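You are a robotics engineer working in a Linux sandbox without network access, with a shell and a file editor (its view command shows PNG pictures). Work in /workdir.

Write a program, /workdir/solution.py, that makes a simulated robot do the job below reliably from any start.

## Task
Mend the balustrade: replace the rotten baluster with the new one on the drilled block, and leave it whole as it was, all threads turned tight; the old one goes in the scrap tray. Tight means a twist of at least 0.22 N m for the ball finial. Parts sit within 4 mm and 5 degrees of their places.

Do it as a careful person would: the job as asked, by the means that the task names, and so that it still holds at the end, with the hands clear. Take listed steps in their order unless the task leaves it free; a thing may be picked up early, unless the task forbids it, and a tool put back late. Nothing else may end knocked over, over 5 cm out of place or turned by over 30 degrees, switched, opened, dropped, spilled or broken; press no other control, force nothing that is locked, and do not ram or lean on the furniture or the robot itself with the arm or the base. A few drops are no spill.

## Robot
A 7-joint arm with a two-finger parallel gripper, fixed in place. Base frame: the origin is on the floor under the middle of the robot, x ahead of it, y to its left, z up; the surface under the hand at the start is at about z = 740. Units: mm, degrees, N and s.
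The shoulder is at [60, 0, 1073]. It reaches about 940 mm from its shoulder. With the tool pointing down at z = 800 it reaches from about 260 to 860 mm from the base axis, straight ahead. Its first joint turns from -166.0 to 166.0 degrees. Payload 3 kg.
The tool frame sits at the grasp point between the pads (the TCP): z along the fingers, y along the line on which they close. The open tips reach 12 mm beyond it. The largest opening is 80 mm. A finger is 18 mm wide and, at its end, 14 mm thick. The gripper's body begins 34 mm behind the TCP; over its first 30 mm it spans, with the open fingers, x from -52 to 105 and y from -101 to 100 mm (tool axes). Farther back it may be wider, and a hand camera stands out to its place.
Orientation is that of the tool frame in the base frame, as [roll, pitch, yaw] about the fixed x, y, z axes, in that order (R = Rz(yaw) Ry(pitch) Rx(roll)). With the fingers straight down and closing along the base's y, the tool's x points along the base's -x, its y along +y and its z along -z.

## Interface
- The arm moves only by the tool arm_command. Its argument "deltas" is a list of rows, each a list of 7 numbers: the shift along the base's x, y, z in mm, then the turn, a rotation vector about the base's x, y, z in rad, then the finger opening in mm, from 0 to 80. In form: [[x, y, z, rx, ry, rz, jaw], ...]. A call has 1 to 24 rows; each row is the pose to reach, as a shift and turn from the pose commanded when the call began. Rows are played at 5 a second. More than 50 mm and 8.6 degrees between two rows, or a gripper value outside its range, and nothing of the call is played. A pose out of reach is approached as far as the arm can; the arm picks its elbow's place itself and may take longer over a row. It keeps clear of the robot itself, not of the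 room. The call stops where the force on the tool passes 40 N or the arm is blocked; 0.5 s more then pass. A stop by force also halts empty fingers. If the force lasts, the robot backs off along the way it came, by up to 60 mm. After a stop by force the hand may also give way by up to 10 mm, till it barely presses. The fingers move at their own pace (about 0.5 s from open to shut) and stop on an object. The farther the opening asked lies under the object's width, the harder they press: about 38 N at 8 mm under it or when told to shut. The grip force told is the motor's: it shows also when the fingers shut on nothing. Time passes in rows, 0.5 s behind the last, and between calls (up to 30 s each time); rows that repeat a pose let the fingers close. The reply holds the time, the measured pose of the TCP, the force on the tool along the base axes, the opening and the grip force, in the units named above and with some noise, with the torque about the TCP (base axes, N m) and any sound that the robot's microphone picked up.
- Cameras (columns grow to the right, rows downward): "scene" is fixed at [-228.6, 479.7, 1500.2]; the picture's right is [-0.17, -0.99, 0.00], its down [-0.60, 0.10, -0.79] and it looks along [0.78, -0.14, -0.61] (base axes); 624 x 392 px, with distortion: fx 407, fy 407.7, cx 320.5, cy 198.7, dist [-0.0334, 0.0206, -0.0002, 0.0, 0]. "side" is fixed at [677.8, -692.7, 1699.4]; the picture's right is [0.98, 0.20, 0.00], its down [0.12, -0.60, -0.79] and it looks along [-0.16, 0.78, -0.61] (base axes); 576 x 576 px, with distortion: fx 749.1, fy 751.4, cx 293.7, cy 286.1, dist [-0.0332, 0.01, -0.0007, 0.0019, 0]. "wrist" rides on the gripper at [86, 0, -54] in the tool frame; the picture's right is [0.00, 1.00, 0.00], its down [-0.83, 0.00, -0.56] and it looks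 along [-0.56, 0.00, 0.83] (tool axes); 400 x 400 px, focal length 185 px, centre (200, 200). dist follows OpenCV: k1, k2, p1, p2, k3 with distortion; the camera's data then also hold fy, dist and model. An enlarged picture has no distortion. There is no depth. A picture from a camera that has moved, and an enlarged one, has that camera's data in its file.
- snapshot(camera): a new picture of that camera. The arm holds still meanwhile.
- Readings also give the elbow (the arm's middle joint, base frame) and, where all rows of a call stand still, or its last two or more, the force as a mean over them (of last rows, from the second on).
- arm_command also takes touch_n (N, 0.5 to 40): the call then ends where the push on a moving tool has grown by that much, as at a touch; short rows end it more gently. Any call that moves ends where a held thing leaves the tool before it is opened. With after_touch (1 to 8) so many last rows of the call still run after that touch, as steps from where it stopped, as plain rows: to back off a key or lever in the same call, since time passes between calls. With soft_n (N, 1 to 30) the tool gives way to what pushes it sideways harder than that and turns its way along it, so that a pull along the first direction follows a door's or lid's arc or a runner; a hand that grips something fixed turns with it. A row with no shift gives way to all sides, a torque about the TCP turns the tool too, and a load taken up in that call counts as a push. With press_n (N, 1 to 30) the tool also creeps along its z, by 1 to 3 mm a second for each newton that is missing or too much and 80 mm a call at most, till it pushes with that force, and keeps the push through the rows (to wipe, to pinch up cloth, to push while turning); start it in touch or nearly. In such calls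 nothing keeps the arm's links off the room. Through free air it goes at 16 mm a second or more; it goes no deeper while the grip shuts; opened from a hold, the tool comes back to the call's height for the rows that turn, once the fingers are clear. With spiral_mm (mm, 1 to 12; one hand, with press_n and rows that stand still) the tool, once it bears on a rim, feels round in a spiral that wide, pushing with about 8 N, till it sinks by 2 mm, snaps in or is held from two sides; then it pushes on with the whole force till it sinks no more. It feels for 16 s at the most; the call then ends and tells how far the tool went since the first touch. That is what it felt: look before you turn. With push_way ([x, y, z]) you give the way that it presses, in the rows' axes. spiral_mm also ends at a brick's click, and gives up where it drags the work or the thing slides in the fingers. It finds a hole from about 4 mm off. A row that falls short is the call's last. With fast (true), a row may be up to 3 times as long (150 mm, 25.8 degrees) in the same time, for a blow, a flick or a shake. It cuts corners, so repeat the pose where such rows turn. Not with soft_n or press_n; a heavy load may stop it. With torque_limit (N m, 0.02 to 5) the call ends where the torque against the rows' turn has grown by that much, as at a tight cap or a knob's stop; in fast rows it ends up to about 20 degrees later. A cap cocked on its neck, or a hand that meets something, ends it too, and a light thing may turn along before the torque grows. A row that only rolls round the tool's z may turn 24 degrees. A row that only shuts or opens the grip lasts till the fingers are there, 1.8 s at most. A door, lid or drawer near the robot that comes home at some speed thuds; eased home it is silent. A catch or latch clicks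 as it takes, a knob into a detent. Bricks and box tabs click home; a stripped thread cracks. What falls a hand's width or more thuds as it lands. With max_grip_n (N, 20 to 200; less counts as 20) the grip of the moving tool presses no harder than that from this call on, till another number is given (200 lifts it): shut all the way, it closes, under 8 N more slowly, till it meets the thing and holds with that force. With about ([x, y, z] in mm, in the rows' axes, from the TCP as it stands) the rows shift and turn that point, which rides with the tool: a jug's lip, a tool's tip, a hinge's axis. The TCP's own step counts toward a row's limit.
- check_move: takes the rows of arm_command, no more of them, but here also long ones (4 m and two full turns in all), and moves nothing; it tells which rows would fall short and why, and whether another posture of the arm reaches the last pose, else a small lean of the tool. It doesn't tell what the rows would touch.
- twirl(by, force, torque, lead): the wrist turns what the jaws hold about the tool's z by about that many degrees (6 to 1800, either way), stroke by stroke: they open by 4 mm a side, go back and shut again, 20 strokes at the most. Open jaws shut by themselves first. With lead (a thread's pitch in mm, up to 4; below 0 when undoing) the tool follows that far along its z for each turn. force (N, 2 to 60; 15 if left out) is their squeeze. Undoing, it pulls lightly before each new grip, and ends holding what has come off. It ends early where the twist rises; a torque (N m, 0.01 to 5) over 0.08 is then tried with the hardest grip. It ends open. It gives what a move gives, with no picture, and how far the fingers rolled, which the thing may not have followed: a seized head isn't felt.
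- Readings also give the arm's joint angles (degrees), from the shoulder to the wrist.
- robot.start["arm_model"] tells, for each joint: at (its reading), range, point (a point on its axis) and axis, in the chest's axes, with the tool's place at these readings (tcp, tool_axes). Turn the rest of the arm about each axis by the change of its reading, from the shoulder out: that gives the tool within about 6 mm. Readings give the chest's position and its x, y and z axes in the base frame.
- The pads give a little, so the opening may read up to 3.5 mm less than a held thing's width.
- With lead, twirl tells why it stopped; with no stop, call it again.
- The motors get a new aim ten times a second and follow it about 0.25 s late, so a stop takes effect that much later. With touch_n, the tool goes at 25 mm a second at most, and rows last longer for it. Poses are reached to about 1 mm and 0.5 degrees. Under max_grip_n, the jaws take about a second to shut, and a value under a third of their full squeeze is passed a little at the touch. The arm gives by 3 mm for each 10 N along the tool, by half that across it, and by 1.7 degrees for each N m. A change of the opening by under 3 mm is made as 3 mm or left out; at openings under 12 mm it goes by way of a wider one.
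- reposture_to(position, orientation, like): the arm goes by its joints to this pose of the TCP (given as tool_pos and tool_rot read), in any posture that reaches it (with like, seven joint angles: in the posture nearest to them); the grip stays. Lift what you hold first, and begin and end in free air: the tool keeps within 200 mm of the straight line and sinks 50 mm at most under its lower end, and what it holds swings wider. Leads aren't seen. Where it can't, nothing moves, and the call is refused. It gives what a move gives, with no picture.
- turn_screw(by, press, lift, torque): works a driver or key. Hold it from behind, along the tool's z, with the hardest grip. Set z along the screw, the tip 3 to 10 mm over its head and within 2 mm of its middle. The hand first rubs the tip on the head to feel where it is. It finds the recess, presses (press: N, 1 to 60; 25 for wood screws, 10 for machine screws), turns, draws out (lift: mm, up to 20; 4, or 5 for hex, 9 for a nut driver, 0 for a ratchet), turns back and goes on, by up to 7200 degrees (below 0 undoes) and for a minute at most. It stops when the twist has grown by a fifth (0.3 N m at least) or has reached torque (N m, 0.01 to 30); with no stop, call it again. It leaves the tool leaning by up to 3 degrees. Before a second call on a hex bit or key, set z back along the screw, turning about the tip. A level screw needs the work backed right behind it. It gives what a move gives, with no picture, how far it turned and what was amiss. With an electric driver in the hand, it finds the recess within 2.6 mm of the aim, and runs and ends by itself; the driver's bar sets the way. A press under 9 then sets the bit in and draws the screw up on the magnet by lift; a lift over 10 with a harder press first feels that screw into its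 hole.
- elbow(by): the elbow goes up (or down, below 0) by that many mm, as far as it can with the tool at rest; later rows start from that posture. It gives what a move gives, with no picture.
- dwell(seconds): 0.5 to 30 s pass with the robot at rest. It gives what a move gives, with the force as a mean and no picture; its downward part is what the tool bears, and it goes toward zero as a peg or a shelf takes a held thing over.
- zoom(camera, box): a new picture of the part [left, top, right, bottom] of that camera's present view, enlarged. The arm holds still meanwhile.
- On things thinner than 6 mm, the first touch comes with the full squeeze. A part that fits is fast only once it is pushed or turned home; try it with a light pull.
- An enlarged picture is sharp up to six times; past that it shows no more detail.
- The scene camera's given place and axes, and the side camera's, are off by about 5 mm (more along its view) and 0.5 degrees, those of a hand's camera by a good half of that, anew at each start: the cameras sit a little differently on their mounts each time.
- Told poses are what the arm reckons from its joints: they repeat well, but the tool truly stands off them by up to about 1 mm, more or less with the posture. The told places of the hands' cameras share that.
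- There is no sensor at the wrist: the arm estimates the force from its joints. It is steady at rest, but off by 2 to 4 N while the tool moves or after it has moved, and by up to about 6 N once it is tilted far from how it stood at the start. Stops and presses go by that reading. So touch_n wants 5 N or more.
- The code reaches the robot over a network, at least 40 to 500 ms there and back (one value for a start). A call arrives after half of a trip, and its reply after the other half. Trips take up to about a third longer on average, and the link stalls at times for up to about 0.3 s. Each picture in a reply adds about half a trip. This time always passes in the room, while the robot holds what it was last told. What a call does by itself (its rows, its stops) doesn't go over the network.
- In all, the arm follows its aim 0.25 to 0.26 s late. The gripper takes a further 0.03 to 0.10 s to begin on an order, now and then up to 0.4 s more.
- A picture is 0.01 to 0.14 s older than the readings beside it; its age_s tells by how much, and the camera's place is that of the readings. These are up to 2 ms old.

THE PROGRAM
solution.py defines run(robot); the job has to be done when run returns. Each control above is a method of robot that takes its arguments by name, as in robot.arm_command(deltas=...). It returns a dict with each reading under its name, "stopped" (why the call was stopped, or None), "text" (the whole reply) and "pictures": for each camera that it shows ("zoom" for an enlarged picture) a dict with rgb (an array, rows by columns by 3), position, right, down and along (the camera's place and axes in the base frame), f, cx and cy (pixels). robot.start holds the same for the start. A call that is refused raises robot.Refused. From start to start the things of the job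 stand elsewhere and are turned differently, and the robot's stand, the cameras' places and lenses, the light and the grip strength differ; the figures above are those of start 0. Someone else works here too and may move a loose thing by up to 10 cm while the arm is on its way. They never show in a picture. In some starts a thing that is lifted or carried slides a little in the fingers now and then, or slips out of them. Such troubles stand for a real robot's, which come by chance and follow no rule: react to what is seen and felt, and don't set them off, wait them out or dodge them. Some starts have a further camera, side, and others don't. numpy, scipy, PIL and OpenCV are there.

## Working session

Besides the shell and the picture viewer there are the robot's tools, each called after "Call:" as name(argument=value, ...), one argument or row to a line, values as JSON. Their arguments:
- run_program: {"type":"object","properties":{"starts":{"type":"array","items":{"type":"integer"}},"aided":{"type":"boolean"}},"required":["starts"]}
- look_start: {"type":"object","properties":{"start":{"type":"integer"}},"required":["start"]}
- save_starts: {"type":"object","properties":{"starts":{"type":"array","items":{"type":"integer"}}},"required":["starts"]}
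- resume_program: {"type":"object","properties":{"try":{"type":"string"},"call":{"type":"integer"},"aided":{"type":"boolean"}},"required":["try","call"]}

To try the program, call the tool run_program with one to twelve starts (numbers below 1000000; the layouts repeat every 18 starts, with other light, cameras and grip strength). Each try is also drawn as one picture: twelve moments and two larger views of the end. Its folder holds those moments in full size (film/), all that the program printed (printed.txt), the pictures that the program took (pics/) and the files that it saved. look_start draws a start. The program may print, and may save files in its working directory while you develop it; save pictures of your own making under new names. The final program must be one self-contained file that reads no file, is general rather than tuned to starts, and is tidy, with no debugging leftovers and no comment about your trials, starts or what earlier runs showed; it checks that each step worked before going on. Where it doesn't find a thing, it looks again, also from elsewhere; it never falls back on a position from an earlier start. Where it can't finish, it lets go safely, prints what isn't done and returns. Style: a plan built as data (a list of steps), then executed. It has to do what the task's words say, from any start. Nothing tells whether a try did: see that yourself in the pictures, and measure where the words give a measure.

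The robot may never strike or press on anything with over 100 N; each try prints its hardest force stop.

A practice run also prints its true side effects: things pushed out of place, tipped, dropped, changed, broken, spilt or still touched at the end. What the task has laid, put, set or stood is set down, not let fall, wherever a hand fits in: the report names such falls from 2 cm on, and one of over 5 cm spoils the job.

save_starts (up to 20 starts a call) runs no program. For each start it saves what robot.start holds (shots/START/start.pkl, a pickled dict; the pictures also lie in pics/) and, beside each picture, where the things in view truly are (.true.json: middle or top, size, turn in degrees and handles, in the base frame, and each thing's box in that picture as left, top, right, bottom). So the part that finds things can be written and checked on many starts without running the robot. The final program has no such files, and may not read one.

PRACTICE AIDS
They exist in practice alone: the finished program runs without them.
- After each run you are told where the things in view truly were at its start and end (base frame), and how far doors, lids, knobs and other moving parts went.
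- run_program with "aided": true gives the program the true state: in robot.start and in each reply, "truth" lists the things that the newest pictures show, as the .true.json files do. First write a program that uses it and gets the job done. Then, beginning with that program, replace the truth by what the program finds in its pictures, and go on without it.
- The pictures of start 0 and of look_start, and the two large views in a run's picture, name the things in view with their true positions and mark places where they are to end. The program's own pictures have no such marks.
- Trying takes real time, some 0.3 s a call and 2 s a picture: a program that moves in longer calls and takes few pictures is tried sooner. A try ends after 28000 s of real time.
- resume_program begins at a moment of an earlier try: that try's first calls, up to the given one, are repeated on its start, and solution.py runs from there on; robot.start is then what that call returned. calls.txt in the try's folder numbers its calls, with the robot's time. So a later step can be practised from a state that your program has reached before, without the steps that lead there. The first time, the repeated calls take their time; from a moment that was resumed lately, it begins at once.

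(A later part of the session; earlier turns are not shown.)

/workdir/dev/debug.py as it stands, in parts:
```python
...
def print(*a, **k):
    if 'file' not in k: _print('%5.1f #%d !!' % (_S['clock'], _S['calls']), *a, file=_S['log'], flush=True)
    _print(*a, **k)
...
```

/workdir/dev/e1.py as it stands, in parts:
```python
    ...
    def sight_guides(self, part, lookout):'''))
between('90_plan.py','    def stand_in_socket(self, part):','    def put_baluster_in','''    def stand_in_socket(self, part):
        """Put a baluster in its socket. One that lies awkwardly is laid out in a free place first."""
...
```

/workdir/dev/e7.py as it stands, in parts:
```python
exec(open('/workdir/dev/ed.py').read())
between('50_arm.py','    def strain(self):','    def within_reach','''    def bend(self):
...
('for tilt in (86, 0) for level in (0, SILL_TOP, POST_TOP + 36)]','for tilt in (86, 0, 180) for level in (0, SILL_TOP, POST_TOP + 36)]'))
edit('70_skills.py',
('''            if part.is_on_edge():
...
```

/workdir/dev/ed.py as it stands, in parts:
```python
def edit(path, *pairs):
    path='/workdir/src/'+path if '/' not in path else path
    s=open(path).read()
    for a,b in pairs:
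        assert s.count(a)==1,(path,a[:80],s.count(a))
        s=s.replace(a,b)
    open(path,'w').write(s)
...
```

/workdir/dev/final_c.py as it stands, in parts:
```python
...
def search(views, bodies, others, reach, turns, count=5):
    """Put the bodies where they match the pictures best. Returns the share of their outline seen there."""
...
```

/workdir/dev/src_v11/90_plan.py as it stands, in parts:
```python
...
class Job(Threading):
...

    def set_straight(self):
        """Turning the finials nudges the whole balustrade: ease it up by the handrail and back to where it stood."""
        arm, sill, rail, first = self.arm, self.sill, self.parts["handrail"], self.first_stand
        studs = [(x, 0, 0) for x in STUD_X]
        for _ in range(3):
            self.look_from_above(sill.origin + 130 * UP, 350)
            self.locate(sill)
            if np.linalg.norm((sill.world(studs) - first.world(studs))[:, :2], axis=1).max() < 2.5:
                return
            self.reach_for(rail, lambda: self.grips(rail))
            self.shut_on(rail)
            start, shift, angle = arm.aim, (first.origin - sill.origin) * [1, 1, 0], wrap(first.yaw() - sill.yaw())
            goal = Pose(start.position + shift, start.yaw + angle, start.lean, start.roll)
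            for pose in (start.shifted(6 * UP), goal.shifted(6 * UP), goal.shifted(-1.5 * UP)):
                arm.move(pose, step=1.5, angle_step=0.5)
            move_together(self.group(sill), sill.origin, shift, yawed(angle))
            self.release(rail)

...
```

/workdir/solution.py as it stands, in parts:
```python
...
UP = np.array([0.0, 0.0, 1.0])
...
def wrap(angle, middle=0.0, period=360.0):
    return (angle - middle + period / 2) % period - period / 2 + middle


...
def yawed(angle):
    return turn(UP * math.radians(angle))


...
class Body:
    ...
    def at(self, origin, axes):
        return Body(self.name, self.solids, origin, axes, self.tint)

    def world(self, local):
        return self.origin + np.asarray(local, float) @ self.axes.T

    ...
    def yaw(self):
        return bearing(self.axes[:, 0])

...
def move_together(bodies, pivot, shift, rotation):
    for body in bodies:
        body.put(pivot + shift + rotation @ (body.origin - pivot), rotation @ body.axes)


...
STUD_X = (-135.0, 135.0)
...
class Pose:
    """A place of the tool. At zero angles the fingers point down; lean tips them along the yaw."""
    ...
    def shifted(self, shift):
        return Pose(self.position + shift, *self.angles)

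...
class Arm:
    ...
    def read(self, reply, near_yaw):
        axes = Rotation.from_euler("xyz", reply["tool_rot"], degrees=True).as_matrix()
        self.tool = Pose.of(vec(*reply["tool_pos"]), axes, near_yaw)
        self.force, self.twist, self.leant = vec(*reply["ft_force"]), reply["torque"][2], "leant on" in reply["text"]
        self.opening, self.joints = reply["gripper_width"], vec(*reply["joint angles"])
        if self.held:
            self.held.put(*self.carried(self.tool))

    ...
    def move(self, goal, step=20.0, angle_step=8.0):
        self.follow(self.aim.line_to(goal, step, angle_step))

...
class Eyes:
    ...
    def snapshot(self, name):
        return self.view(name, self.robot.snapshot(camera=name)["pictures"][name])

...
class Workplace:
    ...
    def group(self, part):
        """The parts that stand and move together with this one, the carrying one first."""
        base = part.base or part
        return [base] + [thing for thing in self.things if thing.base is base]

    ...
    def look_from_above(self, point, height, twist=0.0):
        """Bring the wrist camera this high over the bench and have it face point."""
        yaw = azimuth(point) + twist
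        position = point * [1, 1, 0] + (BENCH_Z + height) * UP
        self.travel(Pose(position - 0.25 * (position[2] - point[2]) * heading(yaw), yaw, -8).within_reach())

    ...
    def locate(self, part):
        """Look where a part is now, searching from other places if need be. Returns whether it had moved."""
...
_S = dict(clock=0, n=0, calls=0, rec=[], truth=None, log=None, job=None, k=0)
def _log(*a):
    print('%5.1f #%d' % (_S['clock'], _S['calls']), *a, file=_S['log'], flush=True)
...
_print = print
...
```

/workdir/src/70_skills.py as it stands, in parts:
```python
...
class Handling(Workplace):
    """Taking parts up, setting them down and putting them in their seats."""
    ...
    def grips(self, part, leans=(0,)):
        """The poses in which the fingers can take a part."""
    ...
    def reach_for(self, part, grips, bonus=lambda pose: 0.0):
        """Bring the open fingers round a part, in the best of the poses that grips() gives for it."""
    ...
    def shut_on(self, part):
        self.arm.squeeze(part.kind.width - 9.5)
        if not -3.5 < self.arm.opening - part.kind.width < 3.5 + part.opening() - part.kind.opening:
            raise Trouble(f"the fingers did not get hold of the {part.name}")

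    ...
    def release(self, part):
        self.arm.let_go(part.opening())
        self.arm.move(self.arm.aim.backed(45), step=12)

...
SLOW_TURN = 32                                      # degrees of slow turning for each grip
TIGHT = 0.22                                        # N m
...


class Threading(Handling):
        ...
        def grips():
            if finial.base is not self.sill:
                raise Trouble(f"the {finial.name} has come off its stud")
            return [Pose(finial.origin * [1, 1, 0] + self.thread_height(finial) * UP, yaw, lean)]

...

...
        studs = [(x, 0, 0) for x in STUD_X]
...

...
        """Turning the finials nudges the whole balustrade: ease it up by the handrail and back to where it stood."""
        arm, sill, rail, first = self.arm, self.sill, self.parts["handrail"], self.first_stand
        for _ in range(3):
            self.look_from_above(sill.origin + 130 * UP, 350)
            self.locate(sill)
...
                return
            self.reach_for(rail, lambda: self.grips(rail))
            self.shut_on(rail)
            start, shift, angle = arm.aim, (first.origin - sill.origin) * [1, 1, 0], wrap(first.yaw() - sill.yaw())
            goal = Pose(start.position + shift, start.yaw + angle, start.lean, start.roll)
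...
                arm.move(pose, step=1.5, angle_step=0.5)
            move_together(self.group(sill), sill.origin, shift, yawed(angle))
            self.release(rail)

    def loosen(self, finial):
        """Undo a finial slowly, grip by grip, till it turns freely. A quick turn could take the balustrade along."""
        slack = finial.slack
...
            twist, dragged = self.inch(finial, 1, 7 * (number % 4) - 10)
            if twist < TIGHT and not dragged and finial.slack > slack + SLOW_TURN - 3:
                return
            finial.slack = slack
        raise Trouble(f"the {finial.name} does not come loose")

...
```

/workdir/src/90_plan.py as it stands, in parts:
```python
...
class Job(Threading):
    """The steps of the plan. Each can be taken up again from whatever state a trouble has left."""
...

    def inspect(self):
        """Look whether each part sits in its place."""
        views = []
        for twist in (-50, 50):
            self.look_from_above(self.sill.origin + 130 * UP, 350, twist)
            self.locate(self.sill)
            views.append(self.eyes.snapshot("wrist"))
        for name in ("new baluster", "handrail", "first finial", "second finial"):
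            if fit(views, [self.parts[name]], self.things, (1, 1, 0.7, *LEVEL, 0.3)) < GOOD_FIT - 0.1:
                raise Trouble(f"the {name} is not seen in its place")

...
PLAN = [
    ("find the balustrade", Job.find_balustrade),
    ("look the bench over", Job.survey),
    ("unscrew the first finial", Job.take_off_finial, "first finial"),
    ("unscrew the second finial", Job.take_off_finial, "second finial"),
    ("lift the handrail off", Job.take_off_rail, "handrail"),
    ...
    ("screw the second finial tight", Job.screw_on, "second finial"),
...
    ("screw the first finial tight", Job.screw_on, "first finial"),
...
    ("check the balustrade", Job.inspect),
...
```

Call:
resume_program(
  try="103_start816",
  call=138,
  aided=true,
)

```text
start 816: the program ran to its end; ended at 1487 s after 921 calls; force stops 0; side effects: none; picture: runs/110_start816/film.png
truly, at the start (base frame, mm): balustrade sill middle [692.0, 330.0, 846.0], turned -16.0 degrees; baluster middle [614.0, 352.0, 841.0], turned -16.0 degrees; baluster middle [505.0, 138.0, 829.0], turned -71.0 degrees; baluster middle [718.0, 322.0, 841.0], turned -16.0 degrees; baluster middle [770.0, 307.0, 841.0], turned -16.0 degrees; drilled rail middle [692.0, 330.0, 913.0], turned -16.0 degrees; handrail middle [692.0, 330.0, 931.0], turned -16.0 degrees; ball finial middle [563.0, 367.0, 965.0], turned -16.0 degrees; ball finial middle [822.0, 293.0, 965.0], turned -16.0 degrees; rotten baluster middle [666.0, 337.0, 841.0], turned -16.0 degrees; scrap tray top [253.0, 536.0, 744.0], turned -45.0 degrees
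truly, at the end (base frame, mm): balustrade sill middle [684.0, 379.0, 846.0], turned 33.0 degrees; baluster middle [616.0, 335.0, 841.0], turned 33.0 degrees; baluster middle [505.0, 138.0, 829.0], turned -71.0 degrees; baluster middle [706.0, 393.0, 841.0], turned 33.0 degrees; baluster middle [751.0, 422.0, 841.0], turned 32.0 degrees; drilled rail middle [684.0, 378.0, 913.0], turned 32.0 degrees; handrail middle [684.0, 378.0, 931.0], turned 32.0 degrees; ball finial middle [360.0, 450.0, 763.0], turned 123.0 degrees; ball finial middle [801.0, 51.0, 763.0], turned -135.0 degrees; rotten baluster middle [661.0, 364.0, 841.0], turned 33.0 degrees; scrap tray top [253.0, 536.0, 744.0], turned -45.0 degrees; scrap tray middle [253.0, 536.0, 755.0], turned -45.0 degrees; leaflet middle [480.0, 709.0, 873.0], turned -58.0 degrees; drilled block middle [505.0, 138.0, 752.0], turned -71.0 degrees
8.0]
761 inch 1 (11,) {} 0.42 0 yaw 170.4 [[555.0, 342.0, 965.0]] [-10.0, -57.0]
777 inch 1 (-10,) {} 0.56 0 yaw 170.4 [[555.0, 342.0, 965.0]] [-10.0, -57.0]
798 inch 1 (-3,) {} 0.47 0 yaw 170.9 [[555.0, 340.0, 965.0]] [-9.0, -55.0]
814 inch 1 (4,) {} 0.16 0 yaw 170.9 [[555.0, 340.0, 965.0]] [-9.0, -54.0]
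834 inch 1 (11,) {} 0.07 0 yaw 172.0 [[554.0, 334.0, 965.0]] [-8.0, -52.0]
868 inch 1 (-10,) {} 0.59 0 yaw 172.0 [[554.0, 334.0, 965.0]] [-8.0, -52.0]
890 inch 1 (-3,) {} 0.21 0 yaw 172.3 [[553.0, 333.0, 965.0]] [-8.0, -50.0]
927 inch 1 (-10,) {} 0.20 0 yaw 177.6 [[555.0, 331.0, 965.0]] [-3.0, -44.0]
963 inch 1 (-10,) {} 0.39 0 yaw -177.1 [[558.0, 327.0, 965.0]] [3.0, -38.0]
980 inch 1 (-3,) {} 0.38 0 yaw -176.9 [[559.0, 326.0, 965.0]] [3.0, -37.0]
996 inch 1 (4,) {} 0.45 0 yaw -176.7 [[559.0, 325.0, 965.0]] [3.0, -36.0]
1012 inch 1 (11,) {} 0.12 0 yaw -176.5 [[559.0, 324.0, 965.0]] [3.0, -36.0]
1032 inch 1 (-10,) {} 0.41 0 yaw -176.2 [[560.0, 323.0, 965.0]] [4.0, -34.0]
1050 inch 1 (-3,) {} 0.52 0 yaw -176.1 [[560.0, 323.0, 965.0]] [4.0, -33.0]
1066 inch 1 (4,) {} 0.50 0 yaw -175.9 [[560.0, 322.0, 965.0]] [4.0, -33.0]
1082 inch 1 (11,) {} 0.53 0 yaw -175.9 [[561.0, 321.0, 965.0]] [4.0, -32.0]
1104 inch 1 (-10,) {} 0.63 0 yaw -175.7 [[561.0, 321.0, 965.0]] [4.0, -30.0]
1120 inch 1 (-3,) {} 0.33 0 yaw -175.6 [[561.0, 320.0, 965.0]] [4.0, -30.0]
1138 inch 1 (4,) {} 0.58 0 yaw -175.3 [[562.0, 319.0, 965.0]] [5.0, -29.0]
1153 inch 1 (11,) {} 0.75 0 yaw -175.1 [[562.0, 318.0, 965.0]] [5.0, -28.0]
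1169 inch 1 (-10,) {} 0.33 0 yaw -174.9 [[562.0, 317.0, 965.0]] [5.0, -27.0]
1183 inch 1 (-3,) {} 0.38 0 yaw -174.5 [[563.0, 315.0, 965.0]] [5.0, -26.0]
1202 inch 1 (4,) {} 0.42 0 yaw -174.2 [[563.0, 314.0, 965.0]] [6.0, -25.0]
unscrew: the second finial does not come loose
1220 inch 1 (-10,) {} 0.55 0 yaw -172.1 [[564.0, 312.0, 965.0]] [8.0, -22.0]
1236 inch 1 (-3,) {} 0.25 0 yaw -171.9 [[565.0, 311.0, 965.0]] [8.0, -21.0]
1253 inch 1 (4,) {} 0.26 0 yaw -171.8 [[565.0, 311.0, 965.0]] [8.0, -20.0]
1272 inch 1 (11,) {} 0.60 0 yaw -171.8 [[565.0, 311.0, 965.0]] [8.0, -19.0]
1289 inch 1 (-10,) {} 0.26 1 yaw -149.8 [[567.0, 309.0, 965.0]] [30.0, 3.0]
1307 inch 1 (-3,) {} 0.34 0 yaw -149.5 [[568.0, 308.0, 965.0]] [30.0, 4.0]
1326 inch 1 (4,) {} 0.48 0 yaw -149.2 [[568.0, 308.0, 965.0]] [31.0, 5.0]
1346 inch 1 (11,) {} 0.31 0 yaw -147.3 [[569.0, 306.0, 965.0]] [33.0, 8.0]
1368 inch 1 (-10,) {} 0.15 0 yaw -147.3 [[569.0, 306.0, 965.0]] [33.0, 35.0]
The balustrade is mended.
```

```bash
cd /workdir && cp dev/final_c.py solution.py; cat runs/110_start816/printed.txt | cut -c1-150
```

```text
377 inch 1 (-10,) {} 0.00 0 yaw 164.7 [[560.0, 365.0, 965.0]] [-15.0, -76.0]
414 inch 1 (-10,) {} 0.09 0 yaw 165.6 [[559.0, 362.0, 965.0]] [-15.0, -74.0]
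450 inch 1 (-10,) {} 0.11 0 yaw 166.3 [[559.0, 359.0, 965.0]] [-14.0, -73.0]
465 inch 1 (-3,) {} 0.35 0 yaw 166.4 [[559.0, 359.0, 965.0]] [-14.0, -72.0]
486 inch 1 (4,) {} 0.62 0 yaw 166.5 [[559.0, 359.0, 965.0]] [-14.0, -71.0]
507 inch 1 (11,) {} 0.53 0 yaw 166.7 [[559.0, 358.0, 965.0]] [-13.0, -69.0]
525 inch 1 (-10,) {} 0.31 0 yaw 166.9 [[559.0, 357.0, 965.0]] [-13.0, -69.0]
541 inch 1 (-3,) {} 0.42 0 yaw 167.3 [[558.0, 356.0, 965.0]] [-13.0, -68.0]
556 inch 1 (4,) {} 0.56 0 yaw 167.8 [[558.0, 353.0, 965.0]] [-12.0, -67.0]
572 inch 1 (11,) {} 0.35 0 yaw 168.1 [[557.0, 352.0, 965.0]] [-12.0, -66.0]
593 inch 1 (-10,) {} 0.32 0 yaw 168.6 [[557.0, 349.0, 965.0]] [-11.0, -64.0]
612 inch 1 (-3,) {} 0.45 0 yaw 168.9 [[557.0, 348.0, 965.0]] [-11.0, -63.0]
627 inch 1 (4,) {} 0.49 0 yaw 169.2 [[556.0, 347.0, 965.0]] [-11.0, -63.0]
643 inch 1 (11,) {} 0.16 0 yaw 169.6 [[556.0, 346.0, 965.0]] [-11.0, -62.0]
660 inch 1 (-10,) {} 0.34 0 yaw 169.5 [[556.0, 346.0, 965.0]] [-11.0, -61.0]
676 inch 1 (-3,) {} 0.07 0 yaw 169.5 [[556.0, 346.0, 965.0]] [-11.0, -61.0]
692 inch 1 (4,) {} 0.66 0 yaw 169.7 [[555.0, 345.0, 965.0]] [-10.0, -60.0]
unscrew: the second finial does not come loose
712 inch 1 (-10,) {} 0.42 0 yaw 169.7 [[555.0, 345.0, 965.0]] [-10.0, -59.0]
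727 inch 1 (-3,) {} -0.08 0 yaw 169.7 [[555.0, 345.0, 965.0]] [-10.0, -59.0]
744 inch 1 (4,) {} 0.28 0 yaw 170.0 [[555.0, 344.0, 965.0]] [-10.0, -58.0]
761 inch 1 (11,) {} 0.42 0 yaw 170.4 [[555.0, 342.0, 965.0]] [-10.0, -57.0]
777 inch 1 (-10,) {} 0.56 0 yaw 170.4 [[555.0, 342.0, 965.0]] [-10.0, -57.0]
798 inch 1 (-3,) {} 0.47 0 yaw 170.9 [[555.0, 340.0, 965.0]] [-9.0, -55.0]
814 inch 1 (4,) {} 0.16 0 yaw 170.9 [[555.0, 340.0, 965.0]] [-9.0, -54.0]
834 inch 1 (11,) {} 0.07 0 yaw 172.0 [[554.0, 334.0, 965.0]] [-8.0, -52.0]
868 inch 1 (-10,) {} 0.59 0 yaw 172.0 [[554.0, 334.0, 965.0]] [-8.0, -52.0]
890 inch 1 (-3,) {} 0.21 0 yaw 172.3 [[553.0, 333.0, 965.0]] [-8.0, -50.0]
927 inch 1 (-10,) {} 0.20 0 yaw 177.6 [[555.0, 331.0, 965.0]] [-3.0, -44.0]
963 inch 1 (-10,) {} 0.39 0 yaw -177.1 [[558.0, 327.0, 965.0]] [3.0, -38.0]
980 inch 1 (-3,) {} 0.38 0 yaw -176.9 [[559.0, 326.0, 965.0]] [3.0, -37.0]
996 inch 1 (4,) {} 0.45 0 yaw -176.7 [[559.0, 325.0, 965.0]] [3.0, -36.0]
1012 inch 1 (11,) {} 0.12 0 yaw -176.5 [[559.0, 324.0, 965.0]] [3.0, -36.0]
1032 inch 1 (-10,) {} 0.41 0 yaw -176.2 [[560.0, 323.0, 965.0]] [4.0, -34.0]
1050 inch 1 (-3,) {} 0.52 0 yaw -176.1 [[560.0, 323.0, 965.0]] [4.0, -33.0]
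1066 inch 1 (4,) {} 0.50 0 yaw -175.9 [[560.0, 322.0, 965.0]] [4.0, -33.0]
1082 inch 1 (11,) {} 0.53 0 yaw -175.9 [[561.0, 321.0, 965.0]] [4.0, -32.0]
1104 inch 1 (-10,) {} 0.63 0 yaw -175.7 [[561.0, 321.0, 965.0]] [4.0, -30.0]
1120 inch 1 (-3,) {} 0.33 0 yaw -175.6 [[561.0, 320.0, 965.0]] [4.0, -30.0]
1138 inch 1 (4,) {} 0.58 0 yaw -175.3 [[562.0, 319.0, 965.0]] [5.0, -29.0]
1153 inch 1 (11,) {} 0.75 0 yaw -175.1 [[562.0, 318.0, 965.0]] [5.0, -28.0]
1169 inch 1 (-10,) {} 0.33 0 yaw -174.9 [[562.0, 317.0, 965.0]] [5.0, -27.0]
1183 inch 1 (-3,) {} 0.38 0 yaw -174.5 [[563.0, 315.0, 965.0]] [5.0, -26.0]
1202 inch 1 (4,) {} 0.42 0 yaw -174.2 [[563.0, 314.0, 965.0]] [6.0, -25.0]
unscrew: the second finial does not come loose
1220 inch 1 (-10,) {} 0.55 0 yaw -172.1 [[564.0, 312.0, 965.0]] [8.0, -22.0]
1236 inch 1 (-3,) {} 0.25 0 yaw -171.9 [[565.0, 311.0, 965.0]] [8.0, -21.0]
1253 inch 1 (4,) {} 0.26 0 yaw -171.8 [[565.0, 311.0, 965.0]] [8.0, -20.0]
1272 inch 1 (11,) {} 0.60 0 yaw -171.8 [[565.0, 311.0, 965.0]] [8.0, -19.0]
1289 inch 1 (-10,) {} 0.26 1 yaw -149.8 [[567.0, 309.0, 965.0]] [30.0, 3.0]
1307 inch 1 (-3,) {} 0.34 0 yaw -149.5 [[568.0, 308.0, 965.0]] [30.0, 4.0]
1326 inch 1 (4,) {} 0.48 0 yaw -149.2 [[568.0, 308.0, 965.0]] [31.0, 5.0]
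1346 inch 1 (11,) {} 0.31 0 yaw -147.3 [[569.0, 306.0, 965.0]] [33.0, 8.0]
1368 inch 1 (-10,) {} 0.15 0 yaw -147.3 [[569.0, 306.0, 965.0]] [33.0, 35.0]
The balustrade is mended.
```

```bash
cd /workdir && md5sum solution.py && cat dev/ed.py && python3 - <<'EOF'
exec(open('/workdir/dev/ed.py').read())
src = open('/workdir/src/90_plan.py').read()
a = src.index('    def set_straight(self):'); b = src.index('    def inspect(self):')
edit('90_plan.py', (src[a:b], ''),
     ('''    ("screw the first finial tight", Job.screw_on, "first finial"),
    ("set the balustrade straight", Job.set_straight),''',
      '''    ("keep the balustrade in its place", Job.set_straight, NUDGE),
    ("screw the first finial tight", Job.screw_on, "first finial"),
    ("set the balustrade straight", Job.set_straight, 2.5),'''))
edit('70_skills.py',
     ('''TIGHT = 0.22                                        # N m
''', '''TIGHT = 0.22                                        # N m
NUDGE = 15.0                                        # how far a stud may stray while the work goes on
'''),
     ('''    def loosen(self, finial):
        """Undo a finial slowly, grip by grip, till it turns freely. A quick turn could take the balustrade along."""
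        slack = finial.slack
        for number in range(15):
''', '''    def astray(self):
        """How far either stud is, at the most, from where it stood at first."""
        studs = [(x, 0, 0) for x in STUD_X]
        return np.linalg.norm((self.sill.world(studs) - self.first_stand.world(studs))[:, :2], axis=1).max()

    def set_straight(self, leeway):
        """Turning the finials nudges the whole balustrade: ease it up by the handrail and back to where it stood."""
        arm, sill, rail, first = self.arm, self.sill, self.parts["handrail"], self.first_stand
        for _ in range(3):
            self.look_from_above(sill.origin + 130 * UP, 350)
            self.locate(sill)
            if self.astray() < leeway:
                return
            self.reach_for(rail, lambda: self.grips(rail))
            self.shut_on(rail)
            start, shift, angle = arm.aim, (first.origin - sill.origin) * [1, 1, 0], wrap(first.yaw() - sill.yaw())
            goal = Pose(start.position + shift, start.yaw + angle, start.lean, start.roll)
            for pose in (start.shifted(_LIFT * UP), goal.shifted(_LIFT * UP), goal.shifted(-1.5 * UP)):
                arm.move(pose, step=1.5, angle_step=0.5)
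            move_together(self.group(sill), sill.origin, shift, yawed(angle))
            self.release(rail)

    def loosen(self, finial):
        """Undo a finial slowly, grip by grip, till it turns freely. A quick turn could take the balustrade along."""
        slack = finial.slack
        for number in range(40):
            if self.astray() > NUDGE:
                self.set_straight(NUDGE)
'''))
EOF
cat > dev/h_str.py <<'EOF'

# ---- harness: straightening with one finial on
_LIFT = 6
def _tr():
    out = []
    for x in _S['truth'] or []:
        if 'sill' in x['name'] or 'rail' in x['name']: out.append((x['name'][:4], x.get('centre'), x.get('yaw'), x.get('tilt')))
    return out
_rel = Handling.release
def _r(self, part):
    f = self.arm.force; _rel(self, part)
    if part.name == 'handrail':
        self.eyes.snapshot('scene'); _log('   RES F', f, *_tr())
Handling.release = _r
def _test(job):
    global _LIFT
    home = job.first_stand
    for _LIFT, angle, shift in ((6, 8, (0, 0, 0)), (6, 0, (0, 0, 0)), (2, -8, (0, 0, 0)), (2, 0, (0, 0, 0)), (4, 14, None), (4, 0, (0, 0, 0))):
        if shift is None:
            pivot = home.world((STUD_X[1], 0, 0)); shift = pivot + yawed(angle) @ (home.origin - pivot) - home.origin
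        job.first_stand = home.at(home.origin + shift, yawed(angle) @ home.axes)
        n = _S['calls']; job.set_straight(4)
        job.look_from_above(job.sill.origin + 130 * UP, 350); job.locate(job.sill)
        _print('lift', _LIFT, 'angle', angle, 'calls', _S['calls'] - n, 'astray %.1f' % job.astray(), [(t[1][2], t[3]) for t in _tr()])
PLAN[3:] = [('test', _test)]
EOF
sh dev/mk.sh && cat dev/h_str.py >> solution.py
```

```text
3d1f09a12bb06bc864d712b3d685a677  solution.py
def edit(path, *pairs):
    path='/workdir/src/'+path if '/' not in path else path
    s=open(path).read()
    for a,b in pairs:
        assert s.count(a)==1,(path,a[:80],s.count(a))
        s=s.replace(a,b)
    open(path,'w').write(s)
def between(path,start,end,new):
    path='/workdir/src/'+path
    s=open(path).read(); assert s.count(start)==1,(start,s.count(start)); i=s.index(start); j=s.index(end,i+1) if end else len(s)
    open(path,'w').write(s[:i]+new+s[j:])
```

Call:
run_program(
  starts=[816,703,810,812],
  aided=true,
)

```text
start 816: the program ran to its end; ended at 482 s after 248 calls; force stops 0; side effects: none; picture: runs/111_start816/film.png
truly, at the start (base frame, mm): balustrade sill middle [692.0, 330.0, 846.0], turned -16.0 degrees; baluster middle [614.0, 352.0, 841.0], turned -16.0 degrees; baluster middle [505.0, 138.0, 829.0], turned -71.0 degrees; baluster middle [718.0, 322.0, 841.0], turned -16.0 degrees; baluster middle [770.0, 307.0, 841.0], turned -16.0 degrees; drilled rail middle [692.0, 330.0, 913.0], turned -16.0 degrees; handrail middle [692.0, 330.0, 931.0], turned -16.0 degrees; ball finial middle [563.0, 367.0, 965.0], turned -16.0 degrees; ball finial middle [822.0, 293.0, 965.0], turned -16.0 degrees; rotten baluster middle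 [666.0, 337.0, 841.0], turned -16.0 degrees; scrap tray top [253.0, 536.0, 744.0], turned -45.0 degrees
truly, at the end (base frame, mm): balustrade sill middle [693.0, 330.0, 846.0], turned -16.0 degrees; baluster middle [615.0, 351.0, 841.0], turned -16.0 degrees; baluster middle [505.0, 138.0, 829.0], turned -71.0 degrees; baluster middle [719.0, 322.0, 841.0], turned -16.0 degrees; baluster middle [771.0, 308.0, 841.0], turned -16.0 degrees; drilled rail middle [693.0, 329.0, 913.0], turned -16.0 degrees; handrail middle [693.0, 329.0, 931.0], turned -16.0 degrees; ball finial middle [563.0, 366.0, 965.0], turned -15.0 degrees; ball finial middle [801.0, 49.0, 763.0], turned 145.0 degrees; rotten baluster middle [667.0, 337.0, 841.0], turned -16.0 degrees; scrap tray top [253.0, 536.0, 744.0], turned -45.0 degrees; drilled block middle [505.0, 138.0, 752.0], turned -71.0 degrees
lift 6 angle 8 calls 20 astray 1.1 [(846.0, 0), (913.0, 0), (931.0, 0)]
lift 6 angle 0 calls 20 astray 1.8 [(846.0, 0), (913.0, 0), (931.0, 0)]
lift 2 angle -8 calls 20 astray 3.1 [(846.0, 0), (913.0, 0), (931.0, 0)]
lift 2 angle 0 calls 20 astray 3.8 [(846.0, 0), (913.0, 0), (931.0, 0)]
lift 4 angle 14 calls 21 astray 2.8 [(846.0, 0), (913.0, 0), (931.0, 0)]
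lift 4 angle 0 calls 21 astray 1.1 [(846.0, 0), (913.0, 0), (931.0, 0)]
The balustrade is mended.

start 703: the program ran to its end; ended at 618 s after 280 calls; force stops 0; side effects: none; picture: runs/111_start703/film.png
truly, at the start (base frame, mm): balustrade sill middle [782.0, 310.0, 846.0], turned -61.0 degrees; baluster middle [743.0, 381.0, 841.0], turned -61.0 degrees; baluster middle [522.0, 147.0, 829.0], turned -54.0 degrees; baluster middle [796.0, 286.0, 841.0], turned -61.0 degrees; baluster middle [822.0, 239.0, 841.0], turned -61.0 degrees; drilled rail middle [782.0, 310.0, 913.0], turned -61.0 degrees; handrail middle [782.0, 310.0, 931.0], turned -61.0 degrees; ball finial middle [716.0, 428.0, 965.0], turned -61.0 degrees; ball finial middle [849.0, 192.0, 965.0], turned -61.0 degrees; rotten baluster middle [769.0, 333.0, 841.0], turned -61.0 degrees; scrap tray top [452.0, 442.0, 744.0], turned -26.0 degrees
truly, at the end (base frame, mm): balustrade sill middle [799.0, 321.0, 846.0], turned -53.0 degrees; baluster middle [750.0, 385.0, 841.0], turned -52.0 degrees; baluster middle [522.0, 147.0, 829.0], turned -54.0 degrees; baluster middle [816.0, 299.0, 841.0], turned -52.0 degrees; baluster middle [849.0, 257.0, 841.0], turned -52.0 degrees; drilled rail middle [800.0, 321.0, 913.0], turned -52.0 degrees; handrail middle [800.0, 321.0, 931.0], turned -52.0 degrees; ball finial middle [717.0, 428.0, 965.0], turned -52.0 degrees; ball finial middle [780.0, -50.0, 763.0], turned 91.0 degrees; rotten baluster middle [783.0, 342.0, 841.0], turned -52.0 degrees; scrap tray top [452.0, 442.0, 744.0], turned -26.0 degrees; drilled block middle [522.0, 147.0, 752.0], turned -54.0 degrees
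lift 6 angle 8 calls 20 astray 1.8 [(846.0, 0), (913.0, 0), (931.0, 0)]
lift 6 angle 0 calls 20 astray 3.0 [(846.0, 0), (913.0, 0), (931.0, 0)]
lift 2 angle -8 calls 50 astray 4.7 [(846.0, 0), (913.0, 0), (931.0, 0)]
lift 2 angle 0 calls 20 astray 3.8 [(846.0, 0), (913.0, 0), (931.0, 0)]
test: the arm was stopped (the pose was not reached)
test: the arm was stopped (the pose was not reached)
test: the arm was stopped (the pose was not reached)
test: the arm was stopped (the pose was not reached)
Not done: test

start 810: the program ran to its end; ended at 365 s after 218 calls; force stops 0; side effects: none; picture: runs/111_start810/film.png
truly, at the start (base frame, mm): balustrade sill middle [675.0, 327.0, 846.0], turned -48.0 degrees; baluster middle [621.0, 387.0, 841.0], turned -48.0 degrees; baluster middle [727.0, 102.0, 829.0], turned -20.0 degrees; baluster middle [693.0, 307.0, 841.0], turned -48.0 degrees; baluster middle [730.0, 267.0, 841.0], turned -48.0 degrees; drilled rail middle [675.0, 327.0, 913.0], turned -48.0 degrees; handrail middle [675.0, 327.0, 931.0], turned -48.0 degrees; ball finial middle [585.0, 427.0, 965.0], turned -48.0 degrees; ball finial middle [766.0, 227.0, 965.0], turned -48.0 degrees; rotten baluster middle [657.0, 347.0, 841.0], turned -48.0 degrees; scrap tray top [324.0, 536.0, 744.0], turned -45.0 degrees
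truly, at the end (base frame, mm): balustrade sill middle [676.0, 326.0, 846.0], turned -48.0 degrees; baluster middle [622.0, 386.0, 841.0], turned -48.0 degrees; baluster middle [727.0, 102.0, 829.0], turned -20.0 degrees; baluster middle [694.0, 307.0, 841.0], turned -48.0 degrees; baluster middle [731.0, 267.0, 841.0], turned -48.0 degrees; drilled rail middle [676.0, 326.0, 913.0], turned -48.0 degrees; handrail middle [676.0, 326.0, 931.0], turned -48.0 degrees; ball finial middle [585.0, 426.0, 965.0], turned -47.0 degrees; ball finial middle [198.0, 590.0, 763.0], turned 4.0 degrees; rotten baluster middle [658.0, 346.0, 841.0], turned -48.0 degrees; scrap tray top [324.0, 536.0, 744.0], turned -45.0 degrees; drilled block middle [727.0, 102.0, 752.0], turned -20.0 degrees
lift 6 angle 8 calls 20 astray 2.3 [(846.0, 0), (913.0, 0), (931.0, 0)]
lift 6 angle 0 calls 20 astray 1.2 [(846.0, 0), (913.0, 0), (931.0, 0)]
lift 2 angle -8 calls 36 astray 3.8 [(846.0, 0), (913.0, 0), (931.0, 0)]
lift 2 angle 0 calls 20 astray 3.1 [(846.0, 0), (913.0, 0), (931.0, 0)]
lift 4 angle 14 calls 21 astray 2.2 [(846.0, 0), (913.0, 0), (931.0, 0)]
lift 4 angle 0 calls 21 astray 1.9 [(846.0, 0), (913.0, 0), (931.0, 0)]
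The balustrade is mended.

start 812: the program ran to its end; ended at 521 s after 257 calls; force stops 0; side effects: none; picture: runs/111_start812/film.png
truly, at the start (base frame, mm): balustrade sill middle [727.0, 185.0, 846.0], turned -24.0 degrees; baluster middle [653.0, 217.0, 841.0], turned -24.0 degrees; baluster middle [599.0, 42.0, 829.0], turned -67.0 degrees; baluster middle [752.0, 174.0, 841.0], turned -24.0 degrees; baluster middle [802.0, 152.0, 841.0], turned -24.0 degrees; drilled rail middle [727.0, 185.0, 913.0], turned -24.0 degrees; handrail middle [727.0, 185.0, 931.0], turned -24.0 degrees; ball finial middle [604.0, 239.0, 965.0], turned -24.0 degrees; ball finial middle [851.0, 131.0, 965.0], turned -24.0 degrees; rotten baluster middle [703.0, 195.0, 841.0], turned -24.0 degrees; scrap tray top [359.0, 430.0, 744.0], turned -45.0 degrees; drilled block middle [599.0, 42.0, 752.0], turned -67.0 degrees
truly, at the end (base frame, mm): balustrade sill middle [727.0, 185.0, 846.0], turned -23.0 degrees; baluster middle [653.0, 216.0, 841.0], turned -23.0 degrees; baluster middle [599.0, 42.0, 829.0], turned -67.0 degrees; baluster middle [752.0, 174.0, 841.0], turned -23.0 degrees; baluster middle [802.0, 153.0, 841.0], turned -23.0 degrees; drilled rail middle [727.0, 184.0, 913.0], turned -23.0 degrees; handrail middle [727.0, 184.0, 931.0], turned -23.0 degrees; ball finial middle [603.0, 237.0, 965.0], turned -23.0 degrees; ball finial middle [541.0, 430.0, 763.0], turned 113.0 degrees; rotten baluster middle [702.0, 195.0, 841.0], turned -23.0 degrees; scrap tray top [359.0, 430.0, 744.0], turned -45.0 degrees; drilled block middle [599.0, 42.0, 752.0], turned -67.0 degrees
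lift 6 angle 8 calls 20 astray 1.1 [(846.0, 0), (913.0, 0), (931.0, 0)]
lift 6 angle 0 calls 20 astray 1.5 [(846.0, 0), (913.0, 0), (931.0, 0)]
lift 2 angle -8 calls 36 astray 2.8 [(846.0, 0), (913.0, 0), (931.0, 0)]
lift 2 angle 0 calls 20 astray 3.9 [(846.0, 0), (913.0, 0), (931.0, 0)]
lift 4 angle 14 calls 21 astray 2.2 [(846.0, 0), (913.0, 0), (931.0, 0)]
lift 4 angle 0 calls 21 astray 2.0 [(846.0, 0), (913.0, 0), (931.0, 0)]
The balustrade is mended.
```

```bash
cd /workdir && cp dev/final_c.py solution.py; for d in runs/111_*; do echo $d; cat $d/printed.txt | cut -c1-150; grep -h "RES\|FORCE" $d/log.txt | cut -c1-220; done
```

```text
runs/111_start703
lift 6 angle 8 calls 20 astray 1.8 [(846.0, 0), (913.0, 0), (931.0, 0)]
lift 6 angle 0 calls 20 astray 3.0 [(846.0, 0), (913.0, 0), (931.0, 0)]
lift 2 angle -8 calls 50 astray 4.7 [(846.0, 0), (913.0, 0), (931.0, 0)]
lift 2 angle 0 calls 20 astray 3.8 [(846.0, 0), (913.0, 0), (931.0, 0)]
test: the arm was stopped (the pose was not reached)
test: the arm was stopped (the pose was not reached)
test: the arm was stopped (the pose was not reached)
test: the arm was stopped (the pose was not reached)
Not done: test
381.7 #148    RES F [ 3.   0.  -1.3] ('balu', [784.0, 310.0, 846.0], -53.0, 0) ('dril', [784.0, 310.0, 913.0], -53.0, 0) ('hand', [784.0, 311.0, 931.0], -53.0, 0)
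416.3 #168    RES F [ 0.9  0.4 -1.5] ('balu', [785.0, 311.0, 846.0], -60.0, 0) ('dril', [785.0, 311.0, 913.0], -60.0, 0) ('hand', [785.0, 311.0, 931.0], -60.0, 0)
449.9 #188    RES F [-0.7  0.   0.8] ('balu', [785.0, 310.0, 846.0], -67.0, 0) ('dril', [785.0, 310.0, 913.0], -67.0, 0) ('hand', [784.0, 310.0, 931.0], -67.0, 0)
477.1 #204    RES F [-0.1  0.8  0.5] ('balu', [785.0, 310.0, 846.0], -68.0, 0) ('dril', [785.0, 310.0, 913.0], -68.0, 0) ('hand', [785.0, 309.0, 931.0], -68.0, 0)
503.7 #220    RES F [ 2.1  2.8 -1.3] ('balu', [785.0, 310.0, 846.0], -68.0, 0) ('dril', [785.0, 310.0, 913.0], -68.0, 0) ('hand', [785.0, 309.0, 931.0], -68.0, 0)
534.8 #238    RES F [-0.3  0.   0.9] ('balu', [784.0, 308.0, 846.0], -62.0, 0) ('dril', [785.0, 308.0, 913.0], -61.0, 0) ('hand', [785.0, 309.0, 931.0], -61.0, 0)
runs/111_start810
lift 6 angle 8 calls 20 astray 2.3 [(846.0, 0), (913.0, 0), (931.0, 0)]
lift 6 angle 0 calls 20 astray 1.2 [(846.0, 0), (913.0, 0), (931.0, 0)]
lift 2 angle -8 calls 36 astray 3.8 [(846.0, 0), (913.0, 0), (931.0, 0)]
lift 2 angle 0 calls 20 astray 3.1 [(846.0, 0), (913.0, 0), (931.0, 0)]
lift 4 angle 14 calls 21 astray 2.2 [(846.0, 0), (913.0, 0), (931.0, 0)]
lift 4 angle 0 calls 21 astray 1.9 [(846.0, 0), (913.0, 0), (931.0, 0)]
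The balustrade is mended.
202.5 #96    RES F [-3.1 -0.5 -2.3] ('balu', [677.0, 327.0, 846.0], -40.0, 0) ('dril', [677.0, 327.0, 913.0], -40.0, 0) ('hand', [677.0, 327.0, 931.0], -40.0, 0)
228.7 #116    RES F [-2.4 -1.6 -0.4] ('balu', [676.0, 327.0, 846.0], -48.0, 0) ('dril', [676.0, 327.0, 913.0], -48.0, 0) ('hand', [676.0, 327.0, 931.0], -48.0, 0)
254.6 #136    RES F [-0.1 -0.1 -0.3] ('balu', [677.0, 327.0, 846.0], -55.0, 0) ('dril', [677.0, 327.0, 913.0], -55.0, 0) ('hand', [676.0, 326.0, 931.0], -55.0, 0)
275.6 #152    RES F [ 0.1 -1.5  2. ] ('balu', [677.0, 327.0, 846.0], -55.0, 0) ('dril', [677.0, 327.0, 913.0], -55.0, 0) ('hand', [677.0, 327.0, 931.0], -55.0, 0)
300.7 #172    RES F [ 0.3 -1.3  0.5] ('balu', [676.0, 327.0, 846.0], -49.0, 0) ('dril', [676.0, 327.0, 913.0], -49.0, 0) ('hand', [676.0, 327.0, 931.0], -49.0, 0)
330.6 #193    RES F [-1.7 -3.  -0.2] ('balu', [697.0, 349.0, 846.0], -34.0, 0) ('dril', [697.0, 350.0, 913.0], -34.0, 0) ('hand', [697.0, 350.0, 931.0], -34.0, 0)
360.2 #214    RES F [-1.1 -1.2  0.7] ('balu', [676.0, 326.0, 846.0], -48.0, 0) ('dril', [676.0, 326.0, 913.0], -48.0, 0) ('hand', [676.0, 326.0, 931.0], -48.0, 0)
runs/111_start812
lift 6 angle 8 calls 20 astray 1.1 [(846.0, 0), (913.0, 0), (931.0, 0)]
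lift 6 angle 0 calls 20 astray 1.5 [(846.0, 0), (913.0, 0), (931.0, 0)]
lift 2 angle -8 calls 36 astray 2.8 [(846.0, 0), (913.0, 0), (931.0, 0)]
lift 2 angle 0 calls 20 astray 3.9 [(846.0, 0), (913.0, 0), (931.0, 0)]
lift 4 angle 14 calls 21 astray 2.2 [(846.0, 0), (913.0, 0), (931.0, 0)]
lift 4 angle 0 calls 21 astray 2.0 [(846.0, 0), (913.0, 0), (931.0, 0)]
The balustrade is mended.
332.3 #135    RES F [-2.7 -0.8  4.8] ('balu', [728.0, 184.0, 846.0], -16.0, 0) ('dril', [728.0, 184.0, 913.0], -16.0, 0) ('hand', [728.0, 184.0, 931.0], -16.0, 0)
363.3 #155    RES F [-1.8 -0.4  2.4] ('balu', [728.0, 184.0, 846.0], -23.0, 0) ('dril', [728.0, 184.0, 913.0], -23.0, 0) ('hand', [728.0, 184.0, 931.0], -23.0, 0)
393.5 #175    RES F [-2.4  0.1  3. ] ('balu', [727.0, 184.0, 846.0], -30.0, 0) ('dril', [727.0, 184.0, 913.0], -30.0, 0) ('hand', [727.0, 184.0, 931.0], -30.0, 0)
418.0 #191    RES F [-3.4  0.4  4.1] ('balu', [727.0, 184.0, 846.0], -31.0, 0) ('dril', [727.0, 184.0, 913.0], -31.0, 0) ('hand', [727.0, 184.0, 931.0], -31.0, 0)
446.9 #211    RES F [-3.2  0.3  4.7] ('balu', [727.0, 183.0, 846.0], -25.0, 0) ('dril', [727.0, 184.0, 913.0], -25.0, 0) ('hand', [727.0, 184.0, 931.0], -25.0, 0)
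481.1 #232    RES F [-2.1 -2.9  3.1] ('balu', [736.0, 214.0, 846.0], -10.0, 0) ('dril', [736.0, 214.0, 913.0], -10.0, 0) ('hand', [736.0, 214.0, 931.0], -10.0, 0)
514.7 #253    RES F [-1.7  4.2  2.9] ('balu', [727.0, 185.0, 846.0], -23.0, 0) ('dril', [727.0, 184.0, 913.0], -23.0, 0) ('hand', [727.0, 184.0, 931.0], -23.0, 0)
runs/111_start816
lift 6 angle 8 calls 20 astray 1.1 [(846.0, 0), (913.0, 0), (931.0, 0)]
lift 6 angle 0 calls 20 astray 1.8 [(846.0, 0), (913.0, 0), (931.0, 0)]
lift 2 angle -8 calls 20 astray 3.1 [(846.0, 0), (913.0, 0), (931.0, 0)]
lift 2 angle 0 calls 20 astray 3.8 [(846.0, 0), (913.0, 0), (931.0, 0)]
lift 4 angle 14 calls 21 astray 2.8 [(846.0, 0), (913.0, 0), (931.0, 0)]
lift 4 angle 0 calls 21 astray 1.1 [(846.0, 0), (913.0, 0), (931.0, 0)]
The balustrade is mended.
325.6 #142    RES F [ 3.2 -2.4 -1.8] ('balu', [693.0, 329.0, 846.0], -8.0, 0) ('dril', [693.0, 329.0, 913.0], -8.0, 0) ('hand', [693.0, 329.0, 931.0], -8.0, 0)
355.0 #162    RES F [-0.9 -1.3  1.7] ('balu', [693.0, 329.0, 846.0], -16.0, 0) ('dril', [693.0, 329.0, 913.0], -16.0, 0) ('hand', [693.0, 329.0, 931.0], -16.0, 0)
383.2 #182    RES F [-2.2 -2.8  2.6] ('balu', [692.0, 329.0, 846.0], -23.0, 0) ('dril', [692.0, 329.0, 913.0], -23.0, 0) ('hand', [692.0, 329.0, 931.0], -23.0, 0)
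410.5 #202    RES F [-2.4 -2.4  3. ] ('balu', [692.0, 329.0, 846.0], -17.0, 0) ('dril', [692.0, 329.0, 913.0], -17.0, 0) ('hand', [692.0, 329.0, 931.0], -17.0, 0)
442.8 #223    RES F [ 0.6 -5.4 -0.1] ('balu', [698.0, 360.0, 846.0], -3.0, 0) ('dril', [698.0, 361.0, 913.0], -2.0, 0) ('hand', [698.0, 361.0, 931.0], -2.0, 0)
476.3 #244    RES F [4.2 0.8 3.6] ('balu', [693.0, 330.0, 846.0], -16.0, 0) ('dril', [693.0, 329.0, 913.0], -16.0, 0) ('hand', [693.0, 329.0, 931.0], -16.0, 0)
```

```bash
cd /workdir && sed -i 's/_LIFT \* UP/6 * UP/g' src/70_skills.py && cat > dev/tws.py <<'EOF'
import re,glob,sys
def grips(f):
    L=open(f).read().split('\n'); out=[]; cur=None; last=0
    for i,l in enumerate(L):
        m=re.search(r' Tz ([-0-9.]+) w ([0-9.]+)',l)
        if not m: continue
        tz=float(m.group(1))
        if 'shut_on<inch<loosen' in l: cur=dict(idle=last,tw=[],t=l.split()[0])
        elif cur is not None and 'stroke<inch<loosen' in l: cur['tw'].append(cur['idle']-tz); cur['loaded']=tz
        elif cur is not None and 'set_jaw<inch' in l:
            cur['end']=tz-cur.get('loaded',0); cur['tw']=cur['tw'][:-1]; out.append(cur); cur=None
        elif out and 'spin_up' in l and 'stroke<' in l and 'spin' not in out[-1]: out[-1]['spin']='STOP' if 'torque' in l or 'twist' in l else 'ok'
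        last=tz
    return out
if __name__=='__main__':
    for p in sys.argv[1:]:
        for f in sorted(glob.glob('/workdir/runs/%s*/log.txt'%p)):
            for g in grips(f):
                if 'spin' in g: print(f.split('/')[3],g['t'],' '.join('%.2f'%t for t in g['tw']),'| end %.2f'%g['end'],g['spin'])
EOF
grep -m12 "inch\|spin_up" runs/110_start816/log.txt | cut -c1-200; python3 dev/tws.py 110; python3 dev/tws.py 102 100 | head -40
```

```text
363.7 #20    reach_for<grip_ball<inch 9 {'touch_n': 8} [561.1 366.2 971.3] F [-0.5 -0.6  1.4] Tz 0.02 w 52.1   J 46 18 -10 109 4 52 -22 sw 4
367.2 #23    inch<_i<loosen 8 {'max_grip_n': 200} [560.3 365.9 971.5] F [ 1.  -0.8  1.2] Tz 0.18 w 31.9   J 46 18 -10 109 4 52 -22 sw 3
368.2 #24    inch<_i<loosen 2  [560.5 366.3 971.5] F [-0.5 -2.1  4.9] Tz -0.15 w 31.9   J 45 18 -10 109 4 52 -24 sw 3
369.3 #25    inch<_i<loosen 2  [560.8 367.6 971.4] F [-0.2  0.9  5.4] Tz -0.54 w 32.7   J 44 18 -8 109 3 52 -38 sw 2
370.3 #26    inch<_i<loosen 2  [560.7 367.6 971.3] F [ 0.2 -0.1  5.1] Tz -0.37 w 32.7   J 43 18 -7 109 3 52 -42 sw 2
371.4 #27    inch<_i<loosen 2  [560.6 367.6 971.3] F [-1.2  2.1  4.3] Tz -0.42 w 32.3   J 42 18 -7 109 2 52 -45 sw 2
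372.4 #28    inch<_i<loosen 2  [560.5 367.4 971.3] F [-2.1  0.7  5.2] Tz -0.17 w 31.9   J 42 18 -6 109 2 52 -50 sw 2
373.4 #29    inch<_i<loosen 2  [560.5 367.4 971.3] F [-0.9  2.   5. ] Tz -0.23 w 31.9   J 42 18 -6 109 2 52 -51 sw 2
374.4 #30    inch<_i<loosen 1  [560.4 367.1 971.3] F [0.2 1.5 1.2] Tz 0.05 w 31.9   J 42 18 -6 109 2 52 -52 sw 2
375.5 #31    inch<_i<loosen 1  [560.2 366.  971.1] F [-0.5 -0.1  0. ] Tz 0.05 w 52.1   J 41 18 -6 109 2 52 -52 sw 2
376.9 #32    move<release<inch 4  [ 560.   366.2 1016.3] F [ 0.2 -0.7 -1.1] Tz -0.01 w 52.1   J 41 15 -5 106 1 58 -52 sw 1
386.4 #37    reach_for<grip_ball<spin_up 9 {'touch_n': 8} [559.9 365.6 970.4] F [ 0.  -1.2  1.5] Tz 0.09 w 52.1   J 57 19 -23 109 9 52 94 sw 8
```

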